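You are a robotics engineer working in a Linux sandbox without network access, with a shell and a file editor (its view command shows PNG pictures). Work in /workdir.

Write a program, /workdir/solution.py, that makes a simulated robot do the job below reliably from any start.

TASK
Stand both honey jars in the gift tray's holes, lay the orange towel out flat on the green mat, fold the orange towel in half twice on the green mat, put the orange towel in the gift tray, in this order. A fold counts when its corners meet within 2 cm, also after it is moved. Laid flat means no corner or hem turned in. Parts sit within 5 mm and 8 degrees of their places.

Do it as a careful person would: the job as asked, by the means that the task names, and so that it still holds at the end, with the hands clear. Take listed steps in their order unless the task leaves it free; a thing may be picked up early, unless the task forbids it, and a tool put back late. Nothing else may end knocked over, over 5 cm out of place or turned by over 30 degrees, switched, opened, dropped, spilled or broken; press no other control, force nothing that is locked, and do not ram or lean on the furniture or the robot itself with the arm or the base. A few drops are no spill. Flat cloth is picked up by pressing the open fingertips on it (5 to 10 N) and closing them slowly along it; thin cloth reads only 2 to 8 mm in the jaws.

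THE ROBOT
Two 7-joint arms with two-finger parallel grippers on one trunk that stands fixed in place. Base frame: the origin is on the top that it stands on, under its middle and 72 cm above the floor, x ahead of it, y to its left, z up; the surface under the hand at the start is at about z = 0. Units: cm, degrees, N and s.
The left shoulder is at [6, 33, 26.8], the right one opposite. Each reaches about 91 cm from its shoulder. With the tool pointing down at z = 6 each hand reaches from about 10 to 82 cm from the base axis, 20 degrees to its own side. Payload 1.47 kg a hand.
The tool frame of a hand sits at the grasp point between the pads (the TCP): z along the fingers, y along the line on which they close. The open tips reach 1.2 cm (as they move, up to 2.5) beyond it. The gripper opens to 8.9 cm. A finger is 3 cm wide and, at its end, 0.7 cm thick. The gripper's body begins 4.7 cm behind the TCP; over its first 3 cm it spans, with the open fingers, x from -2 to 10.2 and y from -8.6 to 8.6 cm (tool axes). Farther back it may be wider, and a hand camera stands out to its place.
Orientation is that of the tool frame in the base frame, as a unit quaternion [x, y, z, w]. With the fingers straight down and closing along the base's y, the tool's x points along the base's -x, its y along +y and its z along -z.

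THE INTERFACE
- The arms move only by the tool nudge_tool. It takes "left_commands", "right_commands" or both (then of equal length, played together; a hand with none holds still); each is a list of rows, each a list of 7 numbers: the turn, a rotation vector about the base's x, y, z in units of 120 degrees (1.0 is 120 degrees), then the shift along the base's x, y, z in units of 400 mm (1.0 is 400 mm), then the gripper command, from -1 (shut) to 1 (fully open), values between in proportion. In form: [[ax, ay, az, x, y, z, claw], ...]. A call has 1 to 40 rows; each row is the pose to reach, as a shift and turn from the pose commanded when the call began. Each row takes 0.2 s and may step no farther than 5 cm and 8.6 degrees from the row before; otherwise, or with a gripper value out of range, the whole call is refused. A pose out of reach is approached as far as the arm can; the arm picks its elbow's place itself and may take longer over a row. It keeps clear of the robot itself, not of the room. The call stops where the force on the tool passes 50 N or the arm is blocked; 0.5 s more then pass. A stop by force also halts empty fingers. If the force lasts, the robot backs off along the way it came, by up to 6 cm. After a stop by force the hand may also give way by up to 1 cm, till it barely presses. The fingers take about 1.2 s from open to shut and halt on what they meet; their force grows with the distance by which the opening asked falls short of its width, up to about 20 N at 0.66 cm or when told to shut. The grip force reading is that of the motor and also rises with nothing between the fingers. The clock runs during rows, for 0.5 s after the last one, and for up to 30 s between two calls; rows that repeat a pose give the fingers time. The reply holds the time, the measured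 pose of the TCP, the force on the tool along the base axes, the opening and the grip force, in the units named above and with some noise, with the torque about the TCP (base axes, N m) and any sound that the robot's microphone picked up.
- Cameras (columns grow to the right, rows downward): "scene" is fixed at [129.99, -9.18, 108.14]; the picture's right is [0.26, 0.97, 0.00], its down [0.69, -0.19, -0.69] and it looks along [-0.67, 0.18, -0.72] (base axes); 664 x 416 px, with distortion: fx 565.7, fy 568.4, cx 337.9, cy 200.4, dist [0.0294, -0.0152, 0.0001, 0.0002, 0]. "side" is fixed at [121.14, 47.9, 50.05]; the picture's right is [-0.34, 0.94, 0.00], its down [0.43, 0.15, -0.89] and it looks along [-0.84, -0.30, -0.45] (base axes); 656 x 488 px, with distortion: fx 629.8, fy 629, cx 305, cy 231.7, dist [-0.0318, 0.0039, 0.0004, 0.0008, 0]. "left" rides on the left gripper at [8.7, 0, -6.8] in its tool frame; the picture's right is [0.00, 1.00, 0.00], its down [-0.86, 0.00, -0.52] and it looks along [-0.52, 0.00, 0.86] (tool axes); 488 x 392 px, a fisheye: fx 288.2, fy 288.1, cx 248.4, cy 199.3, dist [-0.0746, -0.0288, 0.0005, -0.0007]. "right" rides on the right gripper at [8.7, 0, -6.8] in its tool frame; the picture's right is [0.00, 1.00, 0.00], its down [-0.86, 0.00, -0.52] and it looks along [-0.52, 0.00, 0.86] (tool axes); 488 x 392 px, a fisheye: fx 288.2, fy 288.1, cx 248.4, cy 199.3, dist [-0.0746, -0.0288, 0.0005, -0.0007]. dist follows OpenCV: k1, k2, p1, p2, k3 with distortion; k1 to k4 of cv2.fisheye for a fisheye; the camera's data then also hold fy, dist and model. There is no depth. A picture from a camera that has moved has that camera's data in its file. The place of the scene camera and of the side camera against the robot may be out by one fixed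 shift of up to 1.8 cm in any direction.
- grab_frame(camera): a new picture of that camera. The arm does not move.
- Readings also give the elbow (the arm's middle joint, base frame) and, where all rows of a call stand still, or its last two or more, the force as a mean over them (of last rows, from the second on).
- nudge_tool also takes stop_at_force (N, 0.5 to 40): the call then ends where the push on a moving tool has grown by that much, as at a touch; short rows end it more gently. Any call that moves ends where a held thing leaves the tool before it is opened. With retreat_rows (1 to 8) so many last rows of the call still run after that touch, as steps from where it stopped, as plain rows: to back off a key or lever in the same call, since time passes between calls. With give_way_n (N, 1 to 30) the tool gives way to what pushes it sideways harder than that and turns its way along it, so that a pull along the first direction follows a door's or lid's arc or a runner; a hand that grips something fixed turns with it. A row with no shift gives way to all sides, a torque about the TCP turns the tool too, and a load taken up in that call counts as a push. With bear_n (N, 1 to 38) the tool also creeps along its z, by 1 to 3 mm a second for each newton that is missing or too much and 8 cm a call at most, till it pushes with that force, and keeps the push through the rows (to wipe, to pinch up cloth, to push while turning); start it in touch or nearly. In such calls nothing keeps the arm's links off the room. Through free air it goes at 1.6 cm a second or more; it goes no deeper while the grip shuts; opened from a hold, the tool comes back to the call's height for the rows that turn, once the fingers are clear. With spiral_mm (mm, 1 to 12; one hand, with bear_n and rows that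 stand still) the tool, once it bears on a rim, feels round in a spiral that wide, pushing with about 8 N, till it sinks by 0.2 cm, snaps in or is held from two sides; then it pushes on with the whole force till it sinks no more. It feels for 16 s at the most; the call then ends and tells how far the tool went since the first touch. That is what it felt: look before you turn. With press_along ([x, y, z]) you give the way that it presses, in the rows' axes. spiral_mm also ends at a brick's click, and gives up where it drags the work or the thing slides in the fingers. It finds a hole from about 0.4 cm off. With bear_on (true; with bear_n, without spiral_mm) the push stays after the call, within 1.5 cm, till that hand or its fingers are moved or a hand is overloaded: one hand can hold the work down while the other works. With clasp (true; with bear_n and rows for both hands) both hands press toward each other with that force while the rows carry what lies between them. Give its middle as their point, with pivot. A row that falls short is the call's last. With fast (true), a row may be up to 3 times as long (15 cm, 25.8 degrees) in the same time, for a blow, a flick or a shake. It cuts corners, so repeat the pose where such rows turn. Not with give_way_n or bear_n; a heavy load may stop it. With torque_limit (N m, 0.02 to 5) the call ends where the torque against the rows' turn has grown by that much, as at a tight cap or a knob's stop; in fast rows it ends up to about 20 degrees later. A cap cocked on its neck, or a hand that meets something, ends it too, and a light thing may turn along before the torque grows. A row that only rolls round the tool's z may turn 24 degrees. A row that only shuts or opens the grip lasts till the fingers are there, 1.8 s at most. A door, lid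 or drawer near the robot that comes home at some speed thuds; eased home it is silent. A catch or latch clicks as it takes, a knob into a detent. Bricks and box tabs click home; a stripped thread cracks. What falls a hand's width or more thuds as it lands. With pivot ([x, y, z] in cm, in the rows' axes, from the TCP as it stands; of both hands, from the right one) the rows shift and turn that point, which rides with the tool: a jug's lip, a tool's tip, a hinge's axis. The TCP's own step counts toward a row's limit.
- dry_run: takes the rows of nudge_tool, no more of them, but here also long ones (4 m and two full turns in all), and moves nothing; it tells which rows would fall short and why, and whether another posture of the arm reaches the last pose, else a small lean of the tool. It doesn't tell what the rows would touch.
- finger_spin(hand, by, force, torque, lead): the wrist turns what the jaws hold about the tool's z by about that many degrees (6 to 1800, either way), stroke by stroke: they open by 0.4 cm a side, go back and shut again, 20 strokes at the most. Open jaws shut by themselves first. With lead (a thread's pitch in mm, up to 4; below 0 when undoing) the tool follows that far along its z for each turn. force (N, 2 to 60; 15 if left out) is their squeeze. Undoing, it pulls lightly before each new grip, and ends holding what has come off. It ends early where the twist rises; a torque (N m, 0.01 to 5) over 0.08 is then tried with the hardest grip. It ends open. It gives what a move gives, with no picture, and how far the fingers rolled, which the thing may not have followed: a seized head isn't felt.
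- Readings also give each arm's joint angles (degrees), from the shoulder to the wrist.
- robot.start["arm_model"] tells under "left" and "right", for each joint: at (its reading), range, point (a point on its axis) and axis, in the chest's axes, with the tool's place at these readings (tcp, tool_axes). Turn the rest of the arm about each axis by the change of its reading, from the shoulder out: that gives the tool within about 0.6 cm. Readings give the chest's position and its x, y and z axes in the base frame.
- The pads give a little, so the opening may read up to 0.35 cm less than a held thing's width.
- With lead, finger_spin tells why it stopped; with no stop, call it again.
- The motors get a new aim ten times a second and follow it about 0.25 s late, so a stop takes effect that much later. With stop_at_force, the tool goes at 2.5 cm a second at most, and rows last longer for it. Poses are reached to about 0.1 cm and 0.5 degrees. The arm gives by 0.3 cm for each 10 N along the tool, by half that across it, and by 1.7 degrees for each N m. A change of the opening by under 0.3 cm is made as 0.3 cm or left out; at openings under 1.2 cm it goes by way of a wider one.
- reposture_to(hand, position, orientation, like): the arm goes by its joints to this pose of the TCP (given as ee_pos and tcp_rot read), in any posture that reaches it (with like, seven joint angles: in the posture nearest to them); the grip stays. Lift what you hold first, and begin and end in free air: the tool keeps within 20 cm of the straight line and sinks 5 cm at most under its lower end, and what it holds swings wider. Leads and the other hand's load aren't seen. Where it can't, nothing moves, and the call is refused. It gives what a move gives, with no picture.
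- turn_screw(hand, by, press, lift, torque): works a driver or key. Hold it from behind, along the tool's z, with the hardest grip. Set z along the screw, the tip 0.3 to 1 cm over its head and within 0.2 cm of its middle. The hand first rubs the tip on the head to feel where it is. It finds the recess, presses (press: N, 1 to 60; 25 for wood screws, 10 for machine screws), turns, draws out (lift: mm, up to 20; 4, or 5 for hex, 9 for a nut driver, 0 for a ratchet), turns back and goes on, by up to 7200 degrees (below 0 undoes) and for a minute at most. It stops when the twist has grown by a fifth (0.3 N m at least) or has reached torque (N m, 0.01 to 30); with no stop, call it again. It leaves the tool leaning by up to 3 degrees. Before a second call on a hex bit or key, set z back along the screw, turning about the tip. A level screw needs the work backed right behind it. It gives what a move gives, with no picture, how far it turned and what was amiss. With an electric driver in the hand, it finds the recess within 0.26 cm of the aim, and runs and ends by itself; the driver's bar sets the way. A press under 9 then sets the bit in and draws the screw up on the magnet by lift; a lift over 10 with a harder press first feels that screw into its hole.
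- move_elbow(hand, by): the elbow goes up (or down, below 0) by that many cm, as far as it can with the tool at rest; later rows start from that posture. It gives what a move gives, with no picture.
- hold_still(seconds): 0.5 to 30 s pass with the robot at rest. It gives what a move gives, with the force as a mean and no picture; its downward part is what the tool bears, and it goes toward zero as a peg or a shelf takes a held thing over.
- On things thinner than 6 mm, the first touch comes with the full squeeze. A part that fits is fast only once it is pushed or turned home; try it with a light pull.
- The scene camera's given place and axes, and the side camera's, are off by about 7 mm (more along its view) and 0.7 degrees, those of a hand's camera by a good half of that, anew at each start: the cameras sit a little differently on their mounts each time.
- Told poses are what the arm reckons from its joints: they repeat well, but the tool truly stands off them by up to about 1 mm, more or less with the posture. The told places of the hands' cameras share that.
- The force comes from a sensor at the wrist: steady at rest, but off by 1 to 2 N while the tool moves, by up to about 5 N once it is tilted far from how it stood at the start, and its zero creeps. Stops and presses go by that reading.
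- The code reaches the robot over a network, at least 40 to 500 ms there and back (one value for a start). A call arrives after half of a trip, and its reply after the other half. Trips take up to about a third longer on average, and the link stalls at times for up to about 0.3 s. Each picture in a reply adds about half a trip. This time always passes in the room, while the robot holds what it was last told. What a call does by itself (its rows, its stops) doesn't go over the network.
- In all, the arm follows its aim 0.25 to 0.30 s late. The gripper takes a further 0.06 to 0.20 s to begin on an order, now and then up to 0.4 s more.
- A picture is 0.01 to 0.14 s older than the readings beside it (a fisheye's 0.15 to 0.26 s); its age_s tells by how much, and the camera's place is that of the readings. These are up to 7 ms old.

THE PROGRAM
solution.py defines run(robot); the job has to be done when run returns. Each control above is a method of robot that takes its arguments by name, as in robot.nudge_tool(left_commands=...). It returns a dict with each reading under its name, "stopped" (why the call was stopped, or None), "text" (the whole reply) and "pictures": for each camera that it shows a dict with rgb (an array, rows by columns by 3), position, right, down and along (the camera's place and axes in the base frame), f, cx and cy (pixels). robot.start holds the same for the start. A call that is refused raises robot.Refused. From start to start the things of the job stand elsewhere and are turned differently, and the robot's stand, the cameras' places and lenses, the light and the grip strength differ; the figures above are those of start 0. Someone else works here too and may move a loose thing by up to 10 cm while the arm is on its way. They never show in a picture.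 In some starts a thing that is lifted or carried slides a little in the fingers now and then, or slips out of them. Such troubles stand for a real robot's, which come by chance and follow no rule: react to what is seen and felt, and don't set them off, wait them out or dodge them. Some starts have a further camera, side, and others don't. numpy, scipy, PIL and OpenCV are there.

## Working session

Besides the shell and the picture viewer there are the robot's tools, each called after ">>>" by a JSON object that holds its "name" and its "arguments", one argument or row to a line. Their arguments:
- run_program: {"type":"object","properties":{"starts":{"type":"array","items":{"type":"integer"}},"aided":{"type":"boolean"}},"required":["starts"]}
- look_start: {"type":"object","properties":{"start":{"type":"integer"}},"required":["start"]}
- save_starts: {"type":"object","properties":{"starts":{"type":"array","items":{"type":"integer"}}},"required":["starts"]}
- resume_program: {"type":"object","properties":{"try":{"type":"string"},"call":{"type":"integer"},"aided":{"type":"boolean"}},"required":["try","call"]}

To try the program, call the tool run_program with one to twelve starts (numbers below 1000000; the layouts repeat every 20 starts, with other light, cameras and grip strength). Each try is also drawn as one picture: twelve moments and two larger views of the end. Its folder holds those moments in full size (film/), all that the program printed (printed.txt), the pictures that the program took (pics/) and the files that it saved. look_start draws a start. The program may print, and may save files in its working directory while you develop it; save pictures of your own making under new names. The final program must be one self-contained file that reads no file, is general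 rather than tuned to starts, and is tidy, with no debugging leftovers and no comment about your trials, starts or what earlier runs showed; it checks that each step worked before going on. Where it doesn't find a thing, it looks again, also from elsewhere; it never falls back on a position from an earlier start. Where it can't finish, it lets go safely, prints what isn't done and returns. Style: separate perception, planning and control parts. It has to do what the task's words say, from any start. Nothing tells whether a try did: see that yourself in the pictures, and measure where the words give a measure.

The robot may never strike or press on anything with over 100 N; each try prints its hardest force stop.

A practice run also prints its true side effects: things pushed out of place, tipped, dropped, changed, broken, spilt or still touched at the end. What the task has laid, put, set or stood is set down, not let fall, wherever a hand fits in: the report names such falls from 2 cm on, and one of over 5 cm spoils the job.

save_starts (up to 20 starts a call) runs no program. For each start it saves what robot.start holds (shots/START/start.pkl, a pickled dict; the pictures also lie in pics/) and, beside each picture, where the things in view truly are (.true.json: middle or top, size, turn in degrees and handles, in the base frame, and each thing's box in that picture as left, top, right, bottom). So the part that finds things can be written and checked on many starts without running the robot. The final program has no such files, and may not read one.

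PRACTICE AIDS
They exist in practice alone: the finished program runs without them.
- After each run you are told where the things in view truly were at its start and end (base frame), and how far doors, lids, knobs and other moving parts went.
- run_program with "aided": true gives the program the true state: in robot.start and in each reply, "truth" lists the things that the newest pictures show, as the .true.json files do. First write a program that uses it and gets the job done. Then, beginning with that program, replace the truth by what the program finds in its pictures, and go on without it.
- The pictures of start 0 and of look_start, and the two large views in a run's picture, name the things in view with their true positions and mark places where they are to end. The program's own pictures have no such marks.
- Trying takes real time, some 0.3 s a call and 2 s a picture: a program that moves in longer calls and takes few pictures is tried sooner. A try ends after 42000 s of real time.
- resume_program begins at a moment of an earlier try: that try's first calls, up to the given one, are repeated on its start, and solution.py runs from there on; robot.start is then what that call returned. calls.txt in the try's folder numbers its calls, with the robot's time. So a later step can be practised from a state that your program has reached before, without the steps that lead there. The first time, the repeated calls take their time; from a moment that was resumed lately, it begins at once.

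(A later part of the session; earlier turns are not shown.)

```bash
cd /workdir; wc -l src/*; cat src/a_head.py; cat src/e_job.py
```

```text
   58 src/a_head.py
  511 src/b_perception.py
  292 src/c_planning.py
  255 src/d_control.py
  525 src/e_job.py
 1641 total
"""Stand the honey jars in the gift tray, spread the towel on the mat, fold it twice and put it in the tray.

Lengths are in cm, angles in degrees, forces in N, all in the robot's base frame.
"""
from contextlib import suppress
from dataclasses import dataclass, replace
from itertools import product

import cv2
import numpy as np
from scipy.optimize import differential_evolution, least_squares
from scipy.spatial.transform import Rotation

cv2.setNumThreads(1)

HANDS = ('left', 'right')
SHOULDER = {'left': np.array([6., 33.]), 'right': np.array([6., -33.])}
FEET, FOOT_RADIUS = (*SHOULDER.values(), np.zeros(2)), 6.3
CAMERA_IN_TOOL = (8.7, 0., -6.8)
WRIST_TO_TOOL, FULL_GAP = 25.8, 8.9

MAT_SIZE = 46., 51.
JAR_RADIUS, JAR_HEIGHT, LID_RADIUS = 2.6, 7.6, 2.52
JAR_GRIP, JAR_GAP = 6.3, 7.
TRAY_SIZE, TRAY_RIM, TRAY_FLOOR = np.array([36., 21.8]), 3.6, .5
HOLES, HOLE_RADIUS, HOLE_RIM = ((-14.2, -7.), (-14.2, 7.)), 2.78, 2.5
COMPARTMENT, COMPARTMENT_SIZE = (3.5, 0.), np.array([27.5, 20.4])
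TOWEL_LENGTH, TOWEL_WIDTH = 43., 31.5
TOWEL_SIZE = np.array([TOWEL_WIDTH, TOWEL_LENGTH])
PACKET_SIZE = np.array([TOWEL_LENGTH, TOWEL_WIDTH]) / 2
STRIPE_PITCH, ORANGE, BEST_SKEW = 4.85, .38, .9
ONE_LAYER = .125
ATTEMPTS = 24


class Setback(Exception):
    """A step did not come out as planned."""


def unit(v):
    return np.asarray(v, float) / (np.linalg.norm(v, axis=-1, keepdims=True) + 1e-9)


def heading(angle):
    return np.array([np.cos(np.radians(angle)), np.sin(np.radians(angle))])


def bearing(v):
    return float(np.degrees(np.arctan2(v[1], v[0])))


def normal(v):
    return np.array([-v[1], v[0]])


def nearest_turn(angle, wanted, period=180.):
    """The angle, changed by whole periods, that comes closest to the wanted one."""
    return angle + period * round((wanted - angle) / period)


# ------------------------------------------------------------------ the job

class Job:
    def __init__(self, robot):
        self.hands = Hands(robot)
        self.mounts = {hand: np.zeros(6) for hand in HANDS}
        self.mat = self.brink = self.tray = self.hem_phase = None

    # Looking

    def look(self, hand, goal, **others):
        return View(self.hands.picture(hand, goal, **others), self.mounts[hand])

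    def search(self, what, lookouts, find):
        """Looks from one place after another till find makes the thing out."""
        for xy, height in lookouts:
            hand = nearest_hand(np.array(xy))
            other = other_than(hand)
            found = find(self.look(hand, watching(xy, height), **{other: parked(other)}))
            if found is not None:
                return found
        raise Setback(f'{what} is nowhere to be seen')

    def survey(self):
        """Finds the mat, and by its straight sides how the hand cameras truly sit."""
        self.hands.reposture('right', pose((35, -30), 30))
        self.hands.reposture('left', pose((38, 22), 32))
        mat = self.search('the mat', [((40, 12), 46), ((40, -20), 46), ((40, 40), 46)], rough_mat)
        over = np.array([max(mat.middle[0], 32.), mat.middle[1]])
        pictures = [('left', self.hands.picture('left', watching(over + [0, y], height, yaw, pitch), right=parked('right')))
                    for y, height, yaw, pitch in ((-7, 42, 100, 31), (0, 46, 180, 20), (11, 40, 260, 25))]
        mat = Rectangle.around(np.concatenate([mat_points(View(picture)) for _, picture in pictures]))
        pictures += [('right', self.hands.picture('right', watching(over - [0, 8], 42, yaw, 25.), left=parked('left')))
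                     for yaw in (200, 265)]
        self.mat, self.mounts = fit_mat(pictures, mat)
        self.brink = find_brink(View(pictures[0][1], self.mounts['left']), self.mat)

    def beside_mat(self, x, y):
        return np.array([max(self.mat.middle[0] + x, 30.), self.mat.middle[1] + y])

    def locate_tray(self):
        lookouts = [(self.beside_mat(x, y), 44) for x, y in ((4, 37), (12, 30), (-4, 42), (4, -37))]
        self.tray = self.search('the tray', lookouts, find_tray)

    def loose_jars(self, hand, seated):
        """Where jars stand beside the tray; if there are none, one that has fallen is stood there first."""
        def find(view):
            lids = [lid for lid in find_lids(view, view.origin[:2], 32.)
                    if self.tray.outside(view.on_level(view.pixels(np.r_[lid, JAR_HEIGHT]), HOLE_RIM)) > -1.
                    and self.tray.outside(lid) > 1. and clear_of_robot(lid) > 0]
            righted = (self.right_jar(hand, near, 5., seated) for near in ([] if lids else find_stray_jars(view, seated)))
            return lids or next(([jar] for jar in righted if jar is not None), None)

        lookouts = [(self.beside_mat(x, y), 40) for x, y in ((2, 14), (4, 42), (8, -5), (-8, 0), (0, -20), (-12, 55))]
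        return self.search('a jar', lookouts, find)

    def silhouette(self, xy, height=46., hand='left', z=.3, **others):
        return towel_on_mat(self.look(hand, watching(xy, height), **others), self.mat, self.brink, z)

    def measure(self, expected, z=.3):
        """Looks at the towel where it should lie as that rectangle; returns its silhouette and true rectangle."""
        cloth = self.silhouette(expected.middle, min(max(expected.size) + 6., 46.), z=z, right=parked('right'))
        found = cloth.rectangle(expected.size)
        if not found.has_size(expected.size, 3.) or self.mat.outside(found.corners()).max() > 4.5:
            raise Setback('the towel is out of shape')
        return cloth, found

    def look_into_tray(self):
        rough = compartment_of(self.tray)
        view = self.look('left', watching(rough.place(2., 0.), 31.))
        return view, find_compartment(view, rough)

    def locate_heap(self):
        lookouts = [(self.beside_mat(x, y), 44) for x, y in ((5, -22), (5, 5), (15, -35), (-5, -40))]
        with suppress(Setback):
            return self.search('the towel', lookouts, lambda view: find_heap(view, self.mat, self.tray))
        self.locate_tray()
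        view, compartment = self.look_into_tray()
        return compartment.place(*np.clip(compartment.local(towel_in_tray(view, compartment).inside.mean(0)), -3.5, 3.5))

    # The jars

    def stand_jars(self):
        self.locate_tray()
        hand = nearest_hand(self.tray.middle)
        holes = sorted(HOLES, key=lambda hole: np.linalg.norm(self.tray.place(*hole) - SHOULDER[hand]))
        if np.linalg.norm(lean_to_reach(hand, self.tray.place(*holes[0]))) < 5:
            holes.reverse()
        for count, hole in enumerate(holes):
            self.fill_hole(hand, hole, holes[:count])

    def look_closely(self, hand, xy, height, off=0.):
        return self.look(hand, fingertips(hand, xy, height, easy_yaw(hand, xy) + off, FULL_GAP))

    def fill_hole(self, hand, hole, filled):
        for count in range(7):
            place, seated = self.tray.place(*hole), [self.tray.place(*other) for other in filled]
            for off in (-60., 60., 0.) if count else (0.,):
                view = self.look_closely(hand, place, 17., off)
                if any(np.linalg.norm(lid - place) < 1.1 for lid in find_lids(view, place, 5., JAR_HEIGHT + TRAY_FLOOR)):
                    return
            try:
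                place = find_hole(view, place)
                if place is None:
                    raise Setback('the hole is not where it was')
                self.move_jar(hand, place, seated)
            except Setback:
                self.free_hands()
                self.locate_tray()
                with suppress(Setback):
                    self.right_jar(hand, self.tray.place(*np.mean(HOLES, axis=0)), 9., seated)
                self.free_hands()
        raise Setback('a jar does not stand in its hole')

    def move_jar(self, hand, hole, seated):
        jars = sorted(self.loose_jars(hand, seated), key=lambda jar: min(
            np.linalg.norm(jar - hole), 2 * np.linalg.norm(jar - self.open_spot(hand))))
        others = jars[1:] + seated
        for take, put in jar_grips(hand, jars[0], hole, others)[:12]:
            if self.hands.can_follow({hand: way_round(hand, self.hands.aim[hand], take, 16.)
                                      + way_round(hand, take, put, 16.)}):
                break
        else:
            raise Setback('the jar is out of reach')
        view = self.look(hand, changed(take, z=19., gap=FULL_GAP))
        lids = [lid for lid in find_lids(view, jars[0], 14.) if all(np.linalg.norm(lid - other) > 2. for other in others)]
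        if not lids:
            self.right_jar(hand, jars[0], 9., others)
        lids = [lid for lid in lids if np.linalg.norm(lid - jars[0]) < 2.]
        if not lids:
            raise Setback('the jar is not where it was')
        take = changed(take, xy=lids[0])
        self.hands.take_jar(hand, take)
        take, put = changed(take, gap=0.), changed(put, gap=0.)
        way = way_round(hand, take, raised(put, 5.), JAR_GRIP + TRAY_RIM + 2.)
        if any(distance_to_way(way, other) < 8.2 for other in others):
            way = way_round(hand, take, raised(put, 5.), JAR_GRIP + JAR_HEIGHT + 3.)
        self.hands.carry({hand: way})
        try:
            self.hands.seat_jar(hand, put)
        except Setback:
            self.hands.carry({hand: way_round(hand, self.hands.aim[hand], raised(take, 3.), 18.)})
            raise
        self.hands.let_go([hand], JAR_GAP - .3)

    def open_spot(self, hand):
        return SHOULDER[hand] + 46. * unit(self.mat.middle + [13., -15.] - SHOULDER[hand])

    def right_jar(self, hand, near, reach, seated):
        """Stands the jar that has fallen near that place on the mat and returns where; None if there is no jar."""
        hands, spot = self.hands, self.open_spot(hand)
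        obstacles = np.r_[tray_rims(self.tray), jar_walls(seated)]
        for _ in range(6):
            over = SHOULDER[hand] + unit(near - SHOULDER[hand]) * np.clip(np.linalg.norm(near - SHOULDER[hand]), 19., 62.)
            views = [self.look_closely(hand, over, 20., off) for off in (-90., 0., 90.)]
            for jar in find_standing_jars(views, near, reach):
                if all(np.linalg.norm(jar - other) > 3. for other in seated):
                    return jar
            jar = fit_jar(views, near, reach, seated)
            if jar is None:
                return None
            middle, axis = jar
            for take, put in rightings(hand, middle, axis, spot, obstacles):
                if hands.can_follow({hand: way_round(hand, hands.aim[hand], take, 16.)}):
                    hands.take_jar(hand, take)
                    hands.carry({hand: way_round(hand, hands.aim[hand], put, 17. if self.tray.outside(near) < 9. else 8.)})
                    hands.put_back([hand])
                    hands.rest([hand])
                    near, reach = spot, 7.
                    break
            else:
                start, end = freeing(hand, middle, axis, spot, obstacles)
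                hands.rub({hand: [raised(start, .5), end]}, 3.)
                near, reach = end[:2], 7.
        raise Setback('a jar lies on its side')

    # Spreading the towel

    def insist(self, hands, pinch):
        """Calls pinch, with the number of the try, till it doesn't fail."""
        for count in range(2):
            try:
                return pinch(count)
            except Setback:
                self.hands.put_back([hand for hand in hands if self.hands.at(hand)[2] < 8.] or hands)
        return pinch(2)

    def take_tip(self, hand, over, direction, **others):
        """Pinches the corner that sticks out farthest in that direction."""
        def pinch(count):
            tip = self.silhouette(over, 36., hand, **others).tip(direction)
            self.hands.pinch({hand: tip_grip(hand, *tip, count)})

        self.insist([hand], pinch)

    def lane(self):
        """The x along which the towel is trailed, well away from the table's edge."""
        return min(self.brink - 19., 36.)

    def trail(self, hand):
        """Trails the towel, held anywhere, over the mat; the left hand takes the corner that comes last."""
        x, y = self.lane(), self.mat.middle[1]
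        side, first, clear = (1, min(y + 22., 28.), 42.) if hand == 'left' else (-1, y - 33., 24.)
        top = pose((x, first), 42.)
        self.hands.carry({hand: [changed(self.hands.aim[hand], z=clear), top, top, top] + [
            pose((x, first - side * along), z, lean=(0., -side * lean)) for along, z, lean in ((2, 39, 0), (42, 21, 15), (49, 4.5, 25))]})
        self.hands.let_go([hand], 6.)
        self.take_tip('left', (max(x, 31.), first - 22. * side), heading(90 * side), right=parked('right'))

    def take_heap(self, hand, heap):
        """Pinches the towel anywhere."""
        grip, other = fingertips(hand, heap, .3, 180., 7.), other_than(hand)
        self.hands.travel({other: parked(other), hand: raised(grip, 7.)})
        self.hands.lower(hand, grip, 4.)
        self.hands.gather([hand], 2., 5.)

    def take_corner(self):
        """Gets a corner of the towel into the left hand."""
        if not any(map(self.hands.holds, HANDS)):
            heap = self.locate_heap()
            if self.mat.outside(heap) < -6.:
                self.take_tip('left', (max(heap[0], 32.), heap[1]), heading(-55.), right=parked('right'))
            else:
                self.take_heap('left' if heap[1] > self.mat.middle[1] else 'right', heap)
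        if self.hands.holds('right'):
            self.trail('right')

    def take_diagonal(self, middle):
        """From one corner in the left hand to opposite corners in both; returns their distance."""
        hands, x = self.hands, self.lane() - 1.
        top, over = fingertips('left', (x, -2.), 53., lean=25. * heading(-50)), (max(x + 1., 31.), 8.)
        for _ in range(4):
            hands.carry({'left': [changed(hands.aim['left'], z=max(hands.aim['left'][2], 24.)), top, top, top,
                                  raised(top, -2.), pose((x + 1., 32), 37.), pose((x + 1., 37), 29.)]})
            tail = None
            with suppress(Setback):
                tail = self.silhouette(over, 36., 'right').tip(heading(-90))[0]
            if tail is None or tail[1] > 18.:
                hands.travel({'right': parked('right')})
                self.trail('left')
                continue
            self.take_tip('right', over, heading(-90))
            hands.carry(in_turn(both_hands(middle, 30., 30.)))
            span = hands.stretch(middle, 30., 47.)
            if span > TOWEL_LENGTH - 4.:
                return span
            self.keep_towel_in('right')
            self.trail('right')
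        raise Setback('the hands do not get opposite corners')

    def take_long_hem(self):
        """From any heap to both hands holding the ends of a long hem; returns their distance."""
        hands, near = self.hands, min(self.brink - 24., 25.)
        y = self.mat.middle[1] + near - 29.
        start, end = np.array([min(self.brink - 4., 53.), y]), np.array([near, y])
        self.take_corner()
        span = self.take_diagonal(start)
        self.lay(start, end, span, 25.)
        hands.carry(in_turn(*[both_hands(end, span - 3., 7.)] * 2))
        view = View(hands.snapshot('right'), self.mounts['right'])
        hand, side = ('left', 1) if stripe_bearing(view, end + [3.5, 14. - span / 2]) > 0 else ('right', -1)
        hands.carry(in_turn(both_hands(end, span, .8)))
        hands.let_go([hand])
        self.take_tip(hand, (min(start[0] - 7., 44.), y + 8. * side), heading(25 * side))

        middle = np.array([30., self.mat.middle[1] - 1.])
        hands.carry(in_turn(both_hands(middle, 26., 34.)))
        span = hands.stretch(middle, 34., 42.)
        if not TOWEL_WIDTH - 1. < span < TOWEL_LENGTH - 1.7:
            self.keep_towel_in(hand)
            raise Setback('the hands do not hold a long hem')
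        return span

    def lay(self, start, end, span, hanging):
        first, *stations = laying_down(start, end, span, hanging)
        self.hands.carry(in_turn(first, first))
        self.hands.carry(in_turn(*stations), step=2.5)

    def spread(self):
        """Lays the towel flat and returns its rectangle.

        The held hem is let go just beyond the table's edge, where its creases fall open, and then drawn back.
        One hand or the other has the towel all that time.
        """
        hands, place, (start, end) = self.hands, spreading_place(self.mat), laying_lane(self.mat, self.brink)
        self.lay(start, end, self.take_long_hem(), TOWEL_WIDTH - 1.)
        hands.let_go(['left'])
        cloth = self.silhouette((self.brink - 16., end[1] + 3.), 42.)
        seen = cloth.rectangle(place.size)
        sheet = replace(seen, middle=seen.place((TOWEL_WIDTH - seen.size[0]) / 2, 0.), size=place.size)
        spots = {'left': (-6., 17.), 'right': (-12.5, -14.)} if place.turn else {'left': (-12.5, 16.), 'right': (-12.5, -16.)}
        if (abs(seen.size[1] - TOWEL_LENGTH) > 6. or cloth.outline[:, 0].min() > self.brink - 17.
                or not all(cloth.covers(sheet.place(*spot)) for spot in spots.values())):
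            raise Setback('the towel did not open out')

        hands.reach_down({'left': fingertips('left', sheet.place(*spots['left']))})
        hands.pin('left')
        hands.let_go(['right'])
        hands.reach_down({'right': fingertips('right', sheet.place(*spots['right']))})
        hands.stroke({hand: [fingertips(hand, place.place(*spot))] for hand, spot in spots.items()})
        return self.square_up(self.smooth_corners(place))

    def smooth_corners(self, sheet):
        """Strokes out the corners that are bent or turned in, and returns the flat towel's rectangle."""
        for count, tolerance in enumerate((.55, .7, .8, 1.)):
            cloth, sheet = self.measure(replace(sheet, size=TOWEL_SIZE))
            bent = bent_corners(cloth, sheet, self.mat, tolerance)
            if not bent or count == 3 or cloth.flaw(sheet) > 7.:
                break
            for corner in bent:
                hand = HANDS[int(sheet.local(corner)[1] < 0)]
                if count and cloth.missing(corner) < 1.7:
                    self.hands.rub({hand: unbending(hand, sheet, corner, 5.6 - .8 * count)}, 6.)
                else:
                    self.stroke_out(hand, sheet, corner)
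        if bent or cloth.flaw(sheet) > 1. or not sheet.has_size(TOWEL_SIZE, .9):
            raise Setback('the towel does not lie flat')
        self.hem_phase = sum(cloth.stripe_phase(sheet.place(-sheet.size[0] / 2, y), sheet.axes()[0]) for y in (-8., 0., 8.))
        return sheet

    def square_up(self, sheet):
        """Gives the flat towel the skew at which its corners come to lie on one another."""
        for _ in range(2):
            if abs(BEST_SKEW - sheet.skew) > .8:
                self.hands.rub(in_turn(*squaring(sheet, BEST_SKEW - sheet.skew)))
                sheet = self.measure(sheet)[1]
        return sheet

    def stroke_out(self, hand, sheet, corner):
        """One hand holds the long hem down while the other strokes along it and out over the corner."""
        (end, side), other = np.sign(sheet.local(corner)), other_than(hand)

        def on_hem(which, inside):
            return fingertips(which, corner - np.array([1.4 * end, inside * side]) @ sheet.axes(), 0., 180. + sheet.turn)

        self.hands.reach_down({hand: on_hem(hand, 9.), other: on_hem(other, 31.)})
        self.hands.pin(other)
        self.hands.stroke({hand: [on_hem(hand, -1.5)]}, 2.5)
        self.hands.rise([other])

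    # Folding

    def reach_exactly(self, grips, cloth, across):
        """Reaches down to the grips, correcting them on the way by how the stripes run between the fingers."""
        hands = self.hands
        hands.reach_down({hand: raised(grip, .7) for hand, grip in grips.items()})
        offsets = {hand: finger_offset(View(hands.snapshot(hand), self.mounts[hand]), hands.tips(hand), cloth, across)
                   for hand in grips}
        hands.touch_down({hand: changed(grip, xy=grip[:2] - np.clip(offsets[hand], -.4, .4) * across)
                          for hand, grip in grips.items()})

    def lift_middle(self, cloth, sheet, doubled):
        """Pinches all layers at both ends of the sheet's middle line; two come up evenly only from their very middle."""
        hands, (inset, gap, force) = self.hands, (1.6, 5.6, 11.) if doubled else (1.4, 4., 7.)
        grips = both_hands(sheet.middle, sheet.size[0] - 2 * inset, 0., sheet.turn, 180. + sheet.turn, gap=gap)
        if doubled:
            self.reach_exactly(grips, cloth, normal(sheet.axes()[0]))
        else:
            hands.reach_down(grips)
        with suppress(Setback):
            hands.gather(HANDS, 1.3, force)
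            hands.rise(HANDS, 3.)
            if all((2.6 if doubled and hand == 'right' else 1.5) * ONE_LAYER < hands.width(hand) < .8 for hand in HANDS):
                return
        hands.put_back(HANDS)
        raise Setback('the towel does not come up evenly')

    def fold(self, sheet, doubled):
        """Folds the sheet in half along its own x and returns the new rectangle, whose crease faces the robot."""
        cloth, sheet = self.measure(sheet, z=.6 if doubled else .3)
        hands, size = self.hands, np.array([sheet.size[1] / 2, sheet.size[0]])
        self.lift_middle(cloth, sheet, doubled)
        crease = np.array([min(self.brink - 4., 56.) - size[0], max(self.mat.corners()[:, 1].min() + size[1] / 2 + 2.5, 0.)])
        hands.carry(in_turn(*combing(sheet, hands.span(), self.brink, crease, 35 if doubled else 20)), step=2.2)
        hands.set_gap(HANDS, 3.)
        hands.move({hand: [changed(hands.aim[hand], shift=(-3., 0., 0.), lean=hands.aim[hand][4:6] - [7., 0.])] for hand in HANDS}, step=1.5)
        hands.rise(HANDS)
        hands.rest(HANDS)
        cloth, folded = self.measure(Rectangle(crease + [size[0] / 2, 0.], 0., size), z=.6)
        if not (folded.has_size(size, 1.8) if doubled else hems_meet(cloth, folded)):
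            raise Setback('the corners of the fold do not meet')
        return folded

    def unbend_corners(self, folded):
        """Makes the open corners of the towel, folded once, lie down."""
        self.hands.rub({hand: unbending(hand, folded, corner) for hand, corner in zip(HANDS, folded.corners()[[2, 1]])}, 6.)

    def lay_corner_down(self, packet):
        """Makes the packet's top corner lie on the others. Seen from above it could stand up unnoticed."""
        for tolerance, depth in ((1.15, 4.8), (1.35, 6.4), (1.5, 4.), (1.7, None)):
            packet = self.measure(packet, z=.6)[1]
            view = self.look('left', peering(packet))
            if corner_height(view, towel_on_mat(view, self.mat, self.brink, 0.), packet) < tolerance:
                return
            if depth:
                self.hands.rub({'left': unbending('left', packet, packet.corners()[0], depth)}, 6.)
        raise Setback('a corner of the towel stands up')

    def press_out(self, hand, packet, height):
        for way in pressing_out(hand, packet, height):
            self.hands.rub({hand: way}, 6.5)

    def make_corners_meet(self, look, height, curl=0.):
        """Smooths the packet that look shows till its corners meet; its closed end may curl by so much."""
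        leeway = np.array([1. + curl, 1.])
        for tolerance in (1.3, 1.55, 1.7):
            cloth, packet = look()
            if parting(cloth, packet, self.hem_phase) < tolerance and packet.has_size(PACKET_SIZE, leeway):
                return packet
            if tolerance > 1.6 or not packet.has_size(PACKET_SIZE, leeway + .8):
                raise Setback('the corners of the folds do not meet')
            self.press_out('left', packet, height)

    def fold_twice(self, sheet):
        """Returns the packet's rectangle; its spine is on its own plus y side and its corners are at its minus x end."""
        folded = self.fold(sheet, doubled=False)
        self.unbend_corners(folded)
        folded = self.fold(folded, doubled=True)
        self.press_out('right', folded.crosswise(), .5)
        turned = Rectangle(np.array([np.clip(self.mat.middle[0] + 5., 30., 39.), self.mat.middle[1] - 7.]), 0., PACKET_SIZE)
        self.hands.rub({'left': [fingertips('left', place.middle, .3, place.turn + 90., 7.8) for place in (folded.crosswise(), turned)]})
        self.lay_corner_down(turned)
        return self.make_corners_meet(lambda: self.measure(turned, z=.6), .5)

    # Packing

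    def take_spine(self, packet):
        """The right hand holds the packet's spine up, so that the left can clamp all layers flat at its middle."""
        hands, (pleat, held_up) = self.hands, raising_spine(packet)
        hands.pinch({'right': pleat}, 6., 1.8)
        hands.carry({'right': [held_up]}, step=2.)
        way = clamping_spine(packet, hands.tips('right'))
        hands.travel({'left': changed(way[0], shift=(0., 9., 8.))})
        hands.move({'left': way}, step=2.5)
        hands.carry({'left': [changed(way[-1], gap=gap) for gap in (3., 1.5, 0., 0.)]})
        along, outward = packet.axes()
        hands.move({'right': [changed(held_up, shift=(*2. * along, -1.))]})
        hands.set_gap(['right'], 4.)
        hands.move({'right': [changed(hands.aim['right'], shift=(*(x * along + y * outward), z))
                              for x, y, z in ((2., -4., 5.), (2., -20., 12.))]})

    def pack(self, packet):
        """Draws the packet into the tray by its spine."""
        self.locate_tray()
        compartment = self.look_into_tray()[1]
        self.take_spine(self.measure(packet, z=.6)[1])
        self.hands.carry({'left': over_the_rim(self.hands.tips('left')[:2], compartment)}, step=2.)
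        self.hands.let_go(['left'], 3.)
        self.make_corners_meet(self.packet_in_tray, TRAY_FLOOR + .5, curl=1.5)

    def packet_in_tray(self):
        """The packed towel's silhouette and rectangle, apart from its closed corner, which may stand up a little."""
        cloth = towel_in_tray(*self.look_into_tray())
        cloth.disregard(cloth.rectangle(PACKET_SIZE).corners()[2], 9.)
        return cloth, cloth.rectangle(PACKET_SIZE)

    # After a setback

    def bring_down(self, holding):
        """Takes the held towel over the mat and lowers it till it lies there."""
        hands = self.hands
        shift = [self.lane() - 3., self.mat.middle[1] - 8.] - np.mean([hands.tips(hand)[:2] for hand in holding], axis=0)
        clear = 16. if len(holding) == 2 else 36.
        hands.follow({hand: [raised(hands.aim[hand], max(16. - hands.at(hand)[2], 0.))]
                      + [fingertips(hand, hands.tips(hand)[:2] + shift, z, hands.aim[hand][3])
                         for z in (max(hands.tips(hand)[2], clear), 6.)] for hand in holding}, step=3.)

    def keep_towel_in(self, hand):
        """Leaves the towel in that hand, or else in the other, and takes the free hand out of the way."""
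        hands = self.hands
        if all(map(hands.holds, HANDS)):
            self.bring_down(HANDS)
        free = [other_than(hand)] if hands.holds(hand) else [each for each in HANDS if not hands.holds(each)]
        hands.let_go(free, 6.)
        hands.rest(free)

    def free_hands(self):
        """Sets down whatever the hands hold and takes them aside."""
        hands = self.hands
        hands.call('hold_still', seconds=1.)
        holding = [hand for hand in HANDS if hands.holds(hand)]
        if holding and max(map(hands.width, holding)) < 3.:
            if len(holding) == 1:
                self.keep_towel_in(*holding)
            self.bring_down(holding)
        if holding:
            hands.put_back(holding)
        for hand in HANDS:
            if hands.at(hand)[2] < 16.:
                hands.let_go([hand], max(hands.width(hand), JAR_GAP))
        hands.rest(HANDS)

    def recover(self, keep_hold):
        """Gets ready to spread the towel anew; a corner that is still held saves looking for one."""
        if keep_hold:
            with suppress(Setback):
                return self.keep_towel_in('left')
        self.free_hands()

    def fold_and_pack(self):
        """Goes through all steps of the towel, and from the beginning again where one does not come out well."""
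        for attempt in range(ATTEMPTS):
            began = self.hands.readings['time']
            try:
                return self.pack(self.fold_twice(self.spread()))
            except Setback:
                if attempt == ATTEMPTS - 1:
                    raise
                self.recover(keep_hold=self.hands.readings['time'] - began > 30.)


def run(robot):
    job = Job(robot)
    steps = [(job.survey, 'find the mat'), (job.stand_jars, 'stand both jars in the holes'),
             (job.fold_and_pack, 'lay the towel flat, fold it twice and put it in the tray')]
    try:
        while steps:
            steps[0][0]()
            steps.pop(0)
    except Setback as setback:
        print(f'Not done, because {setback}:', '; '.join(name for _, name in steps))
    with suppress(Setback):
        job.free_hands()
```

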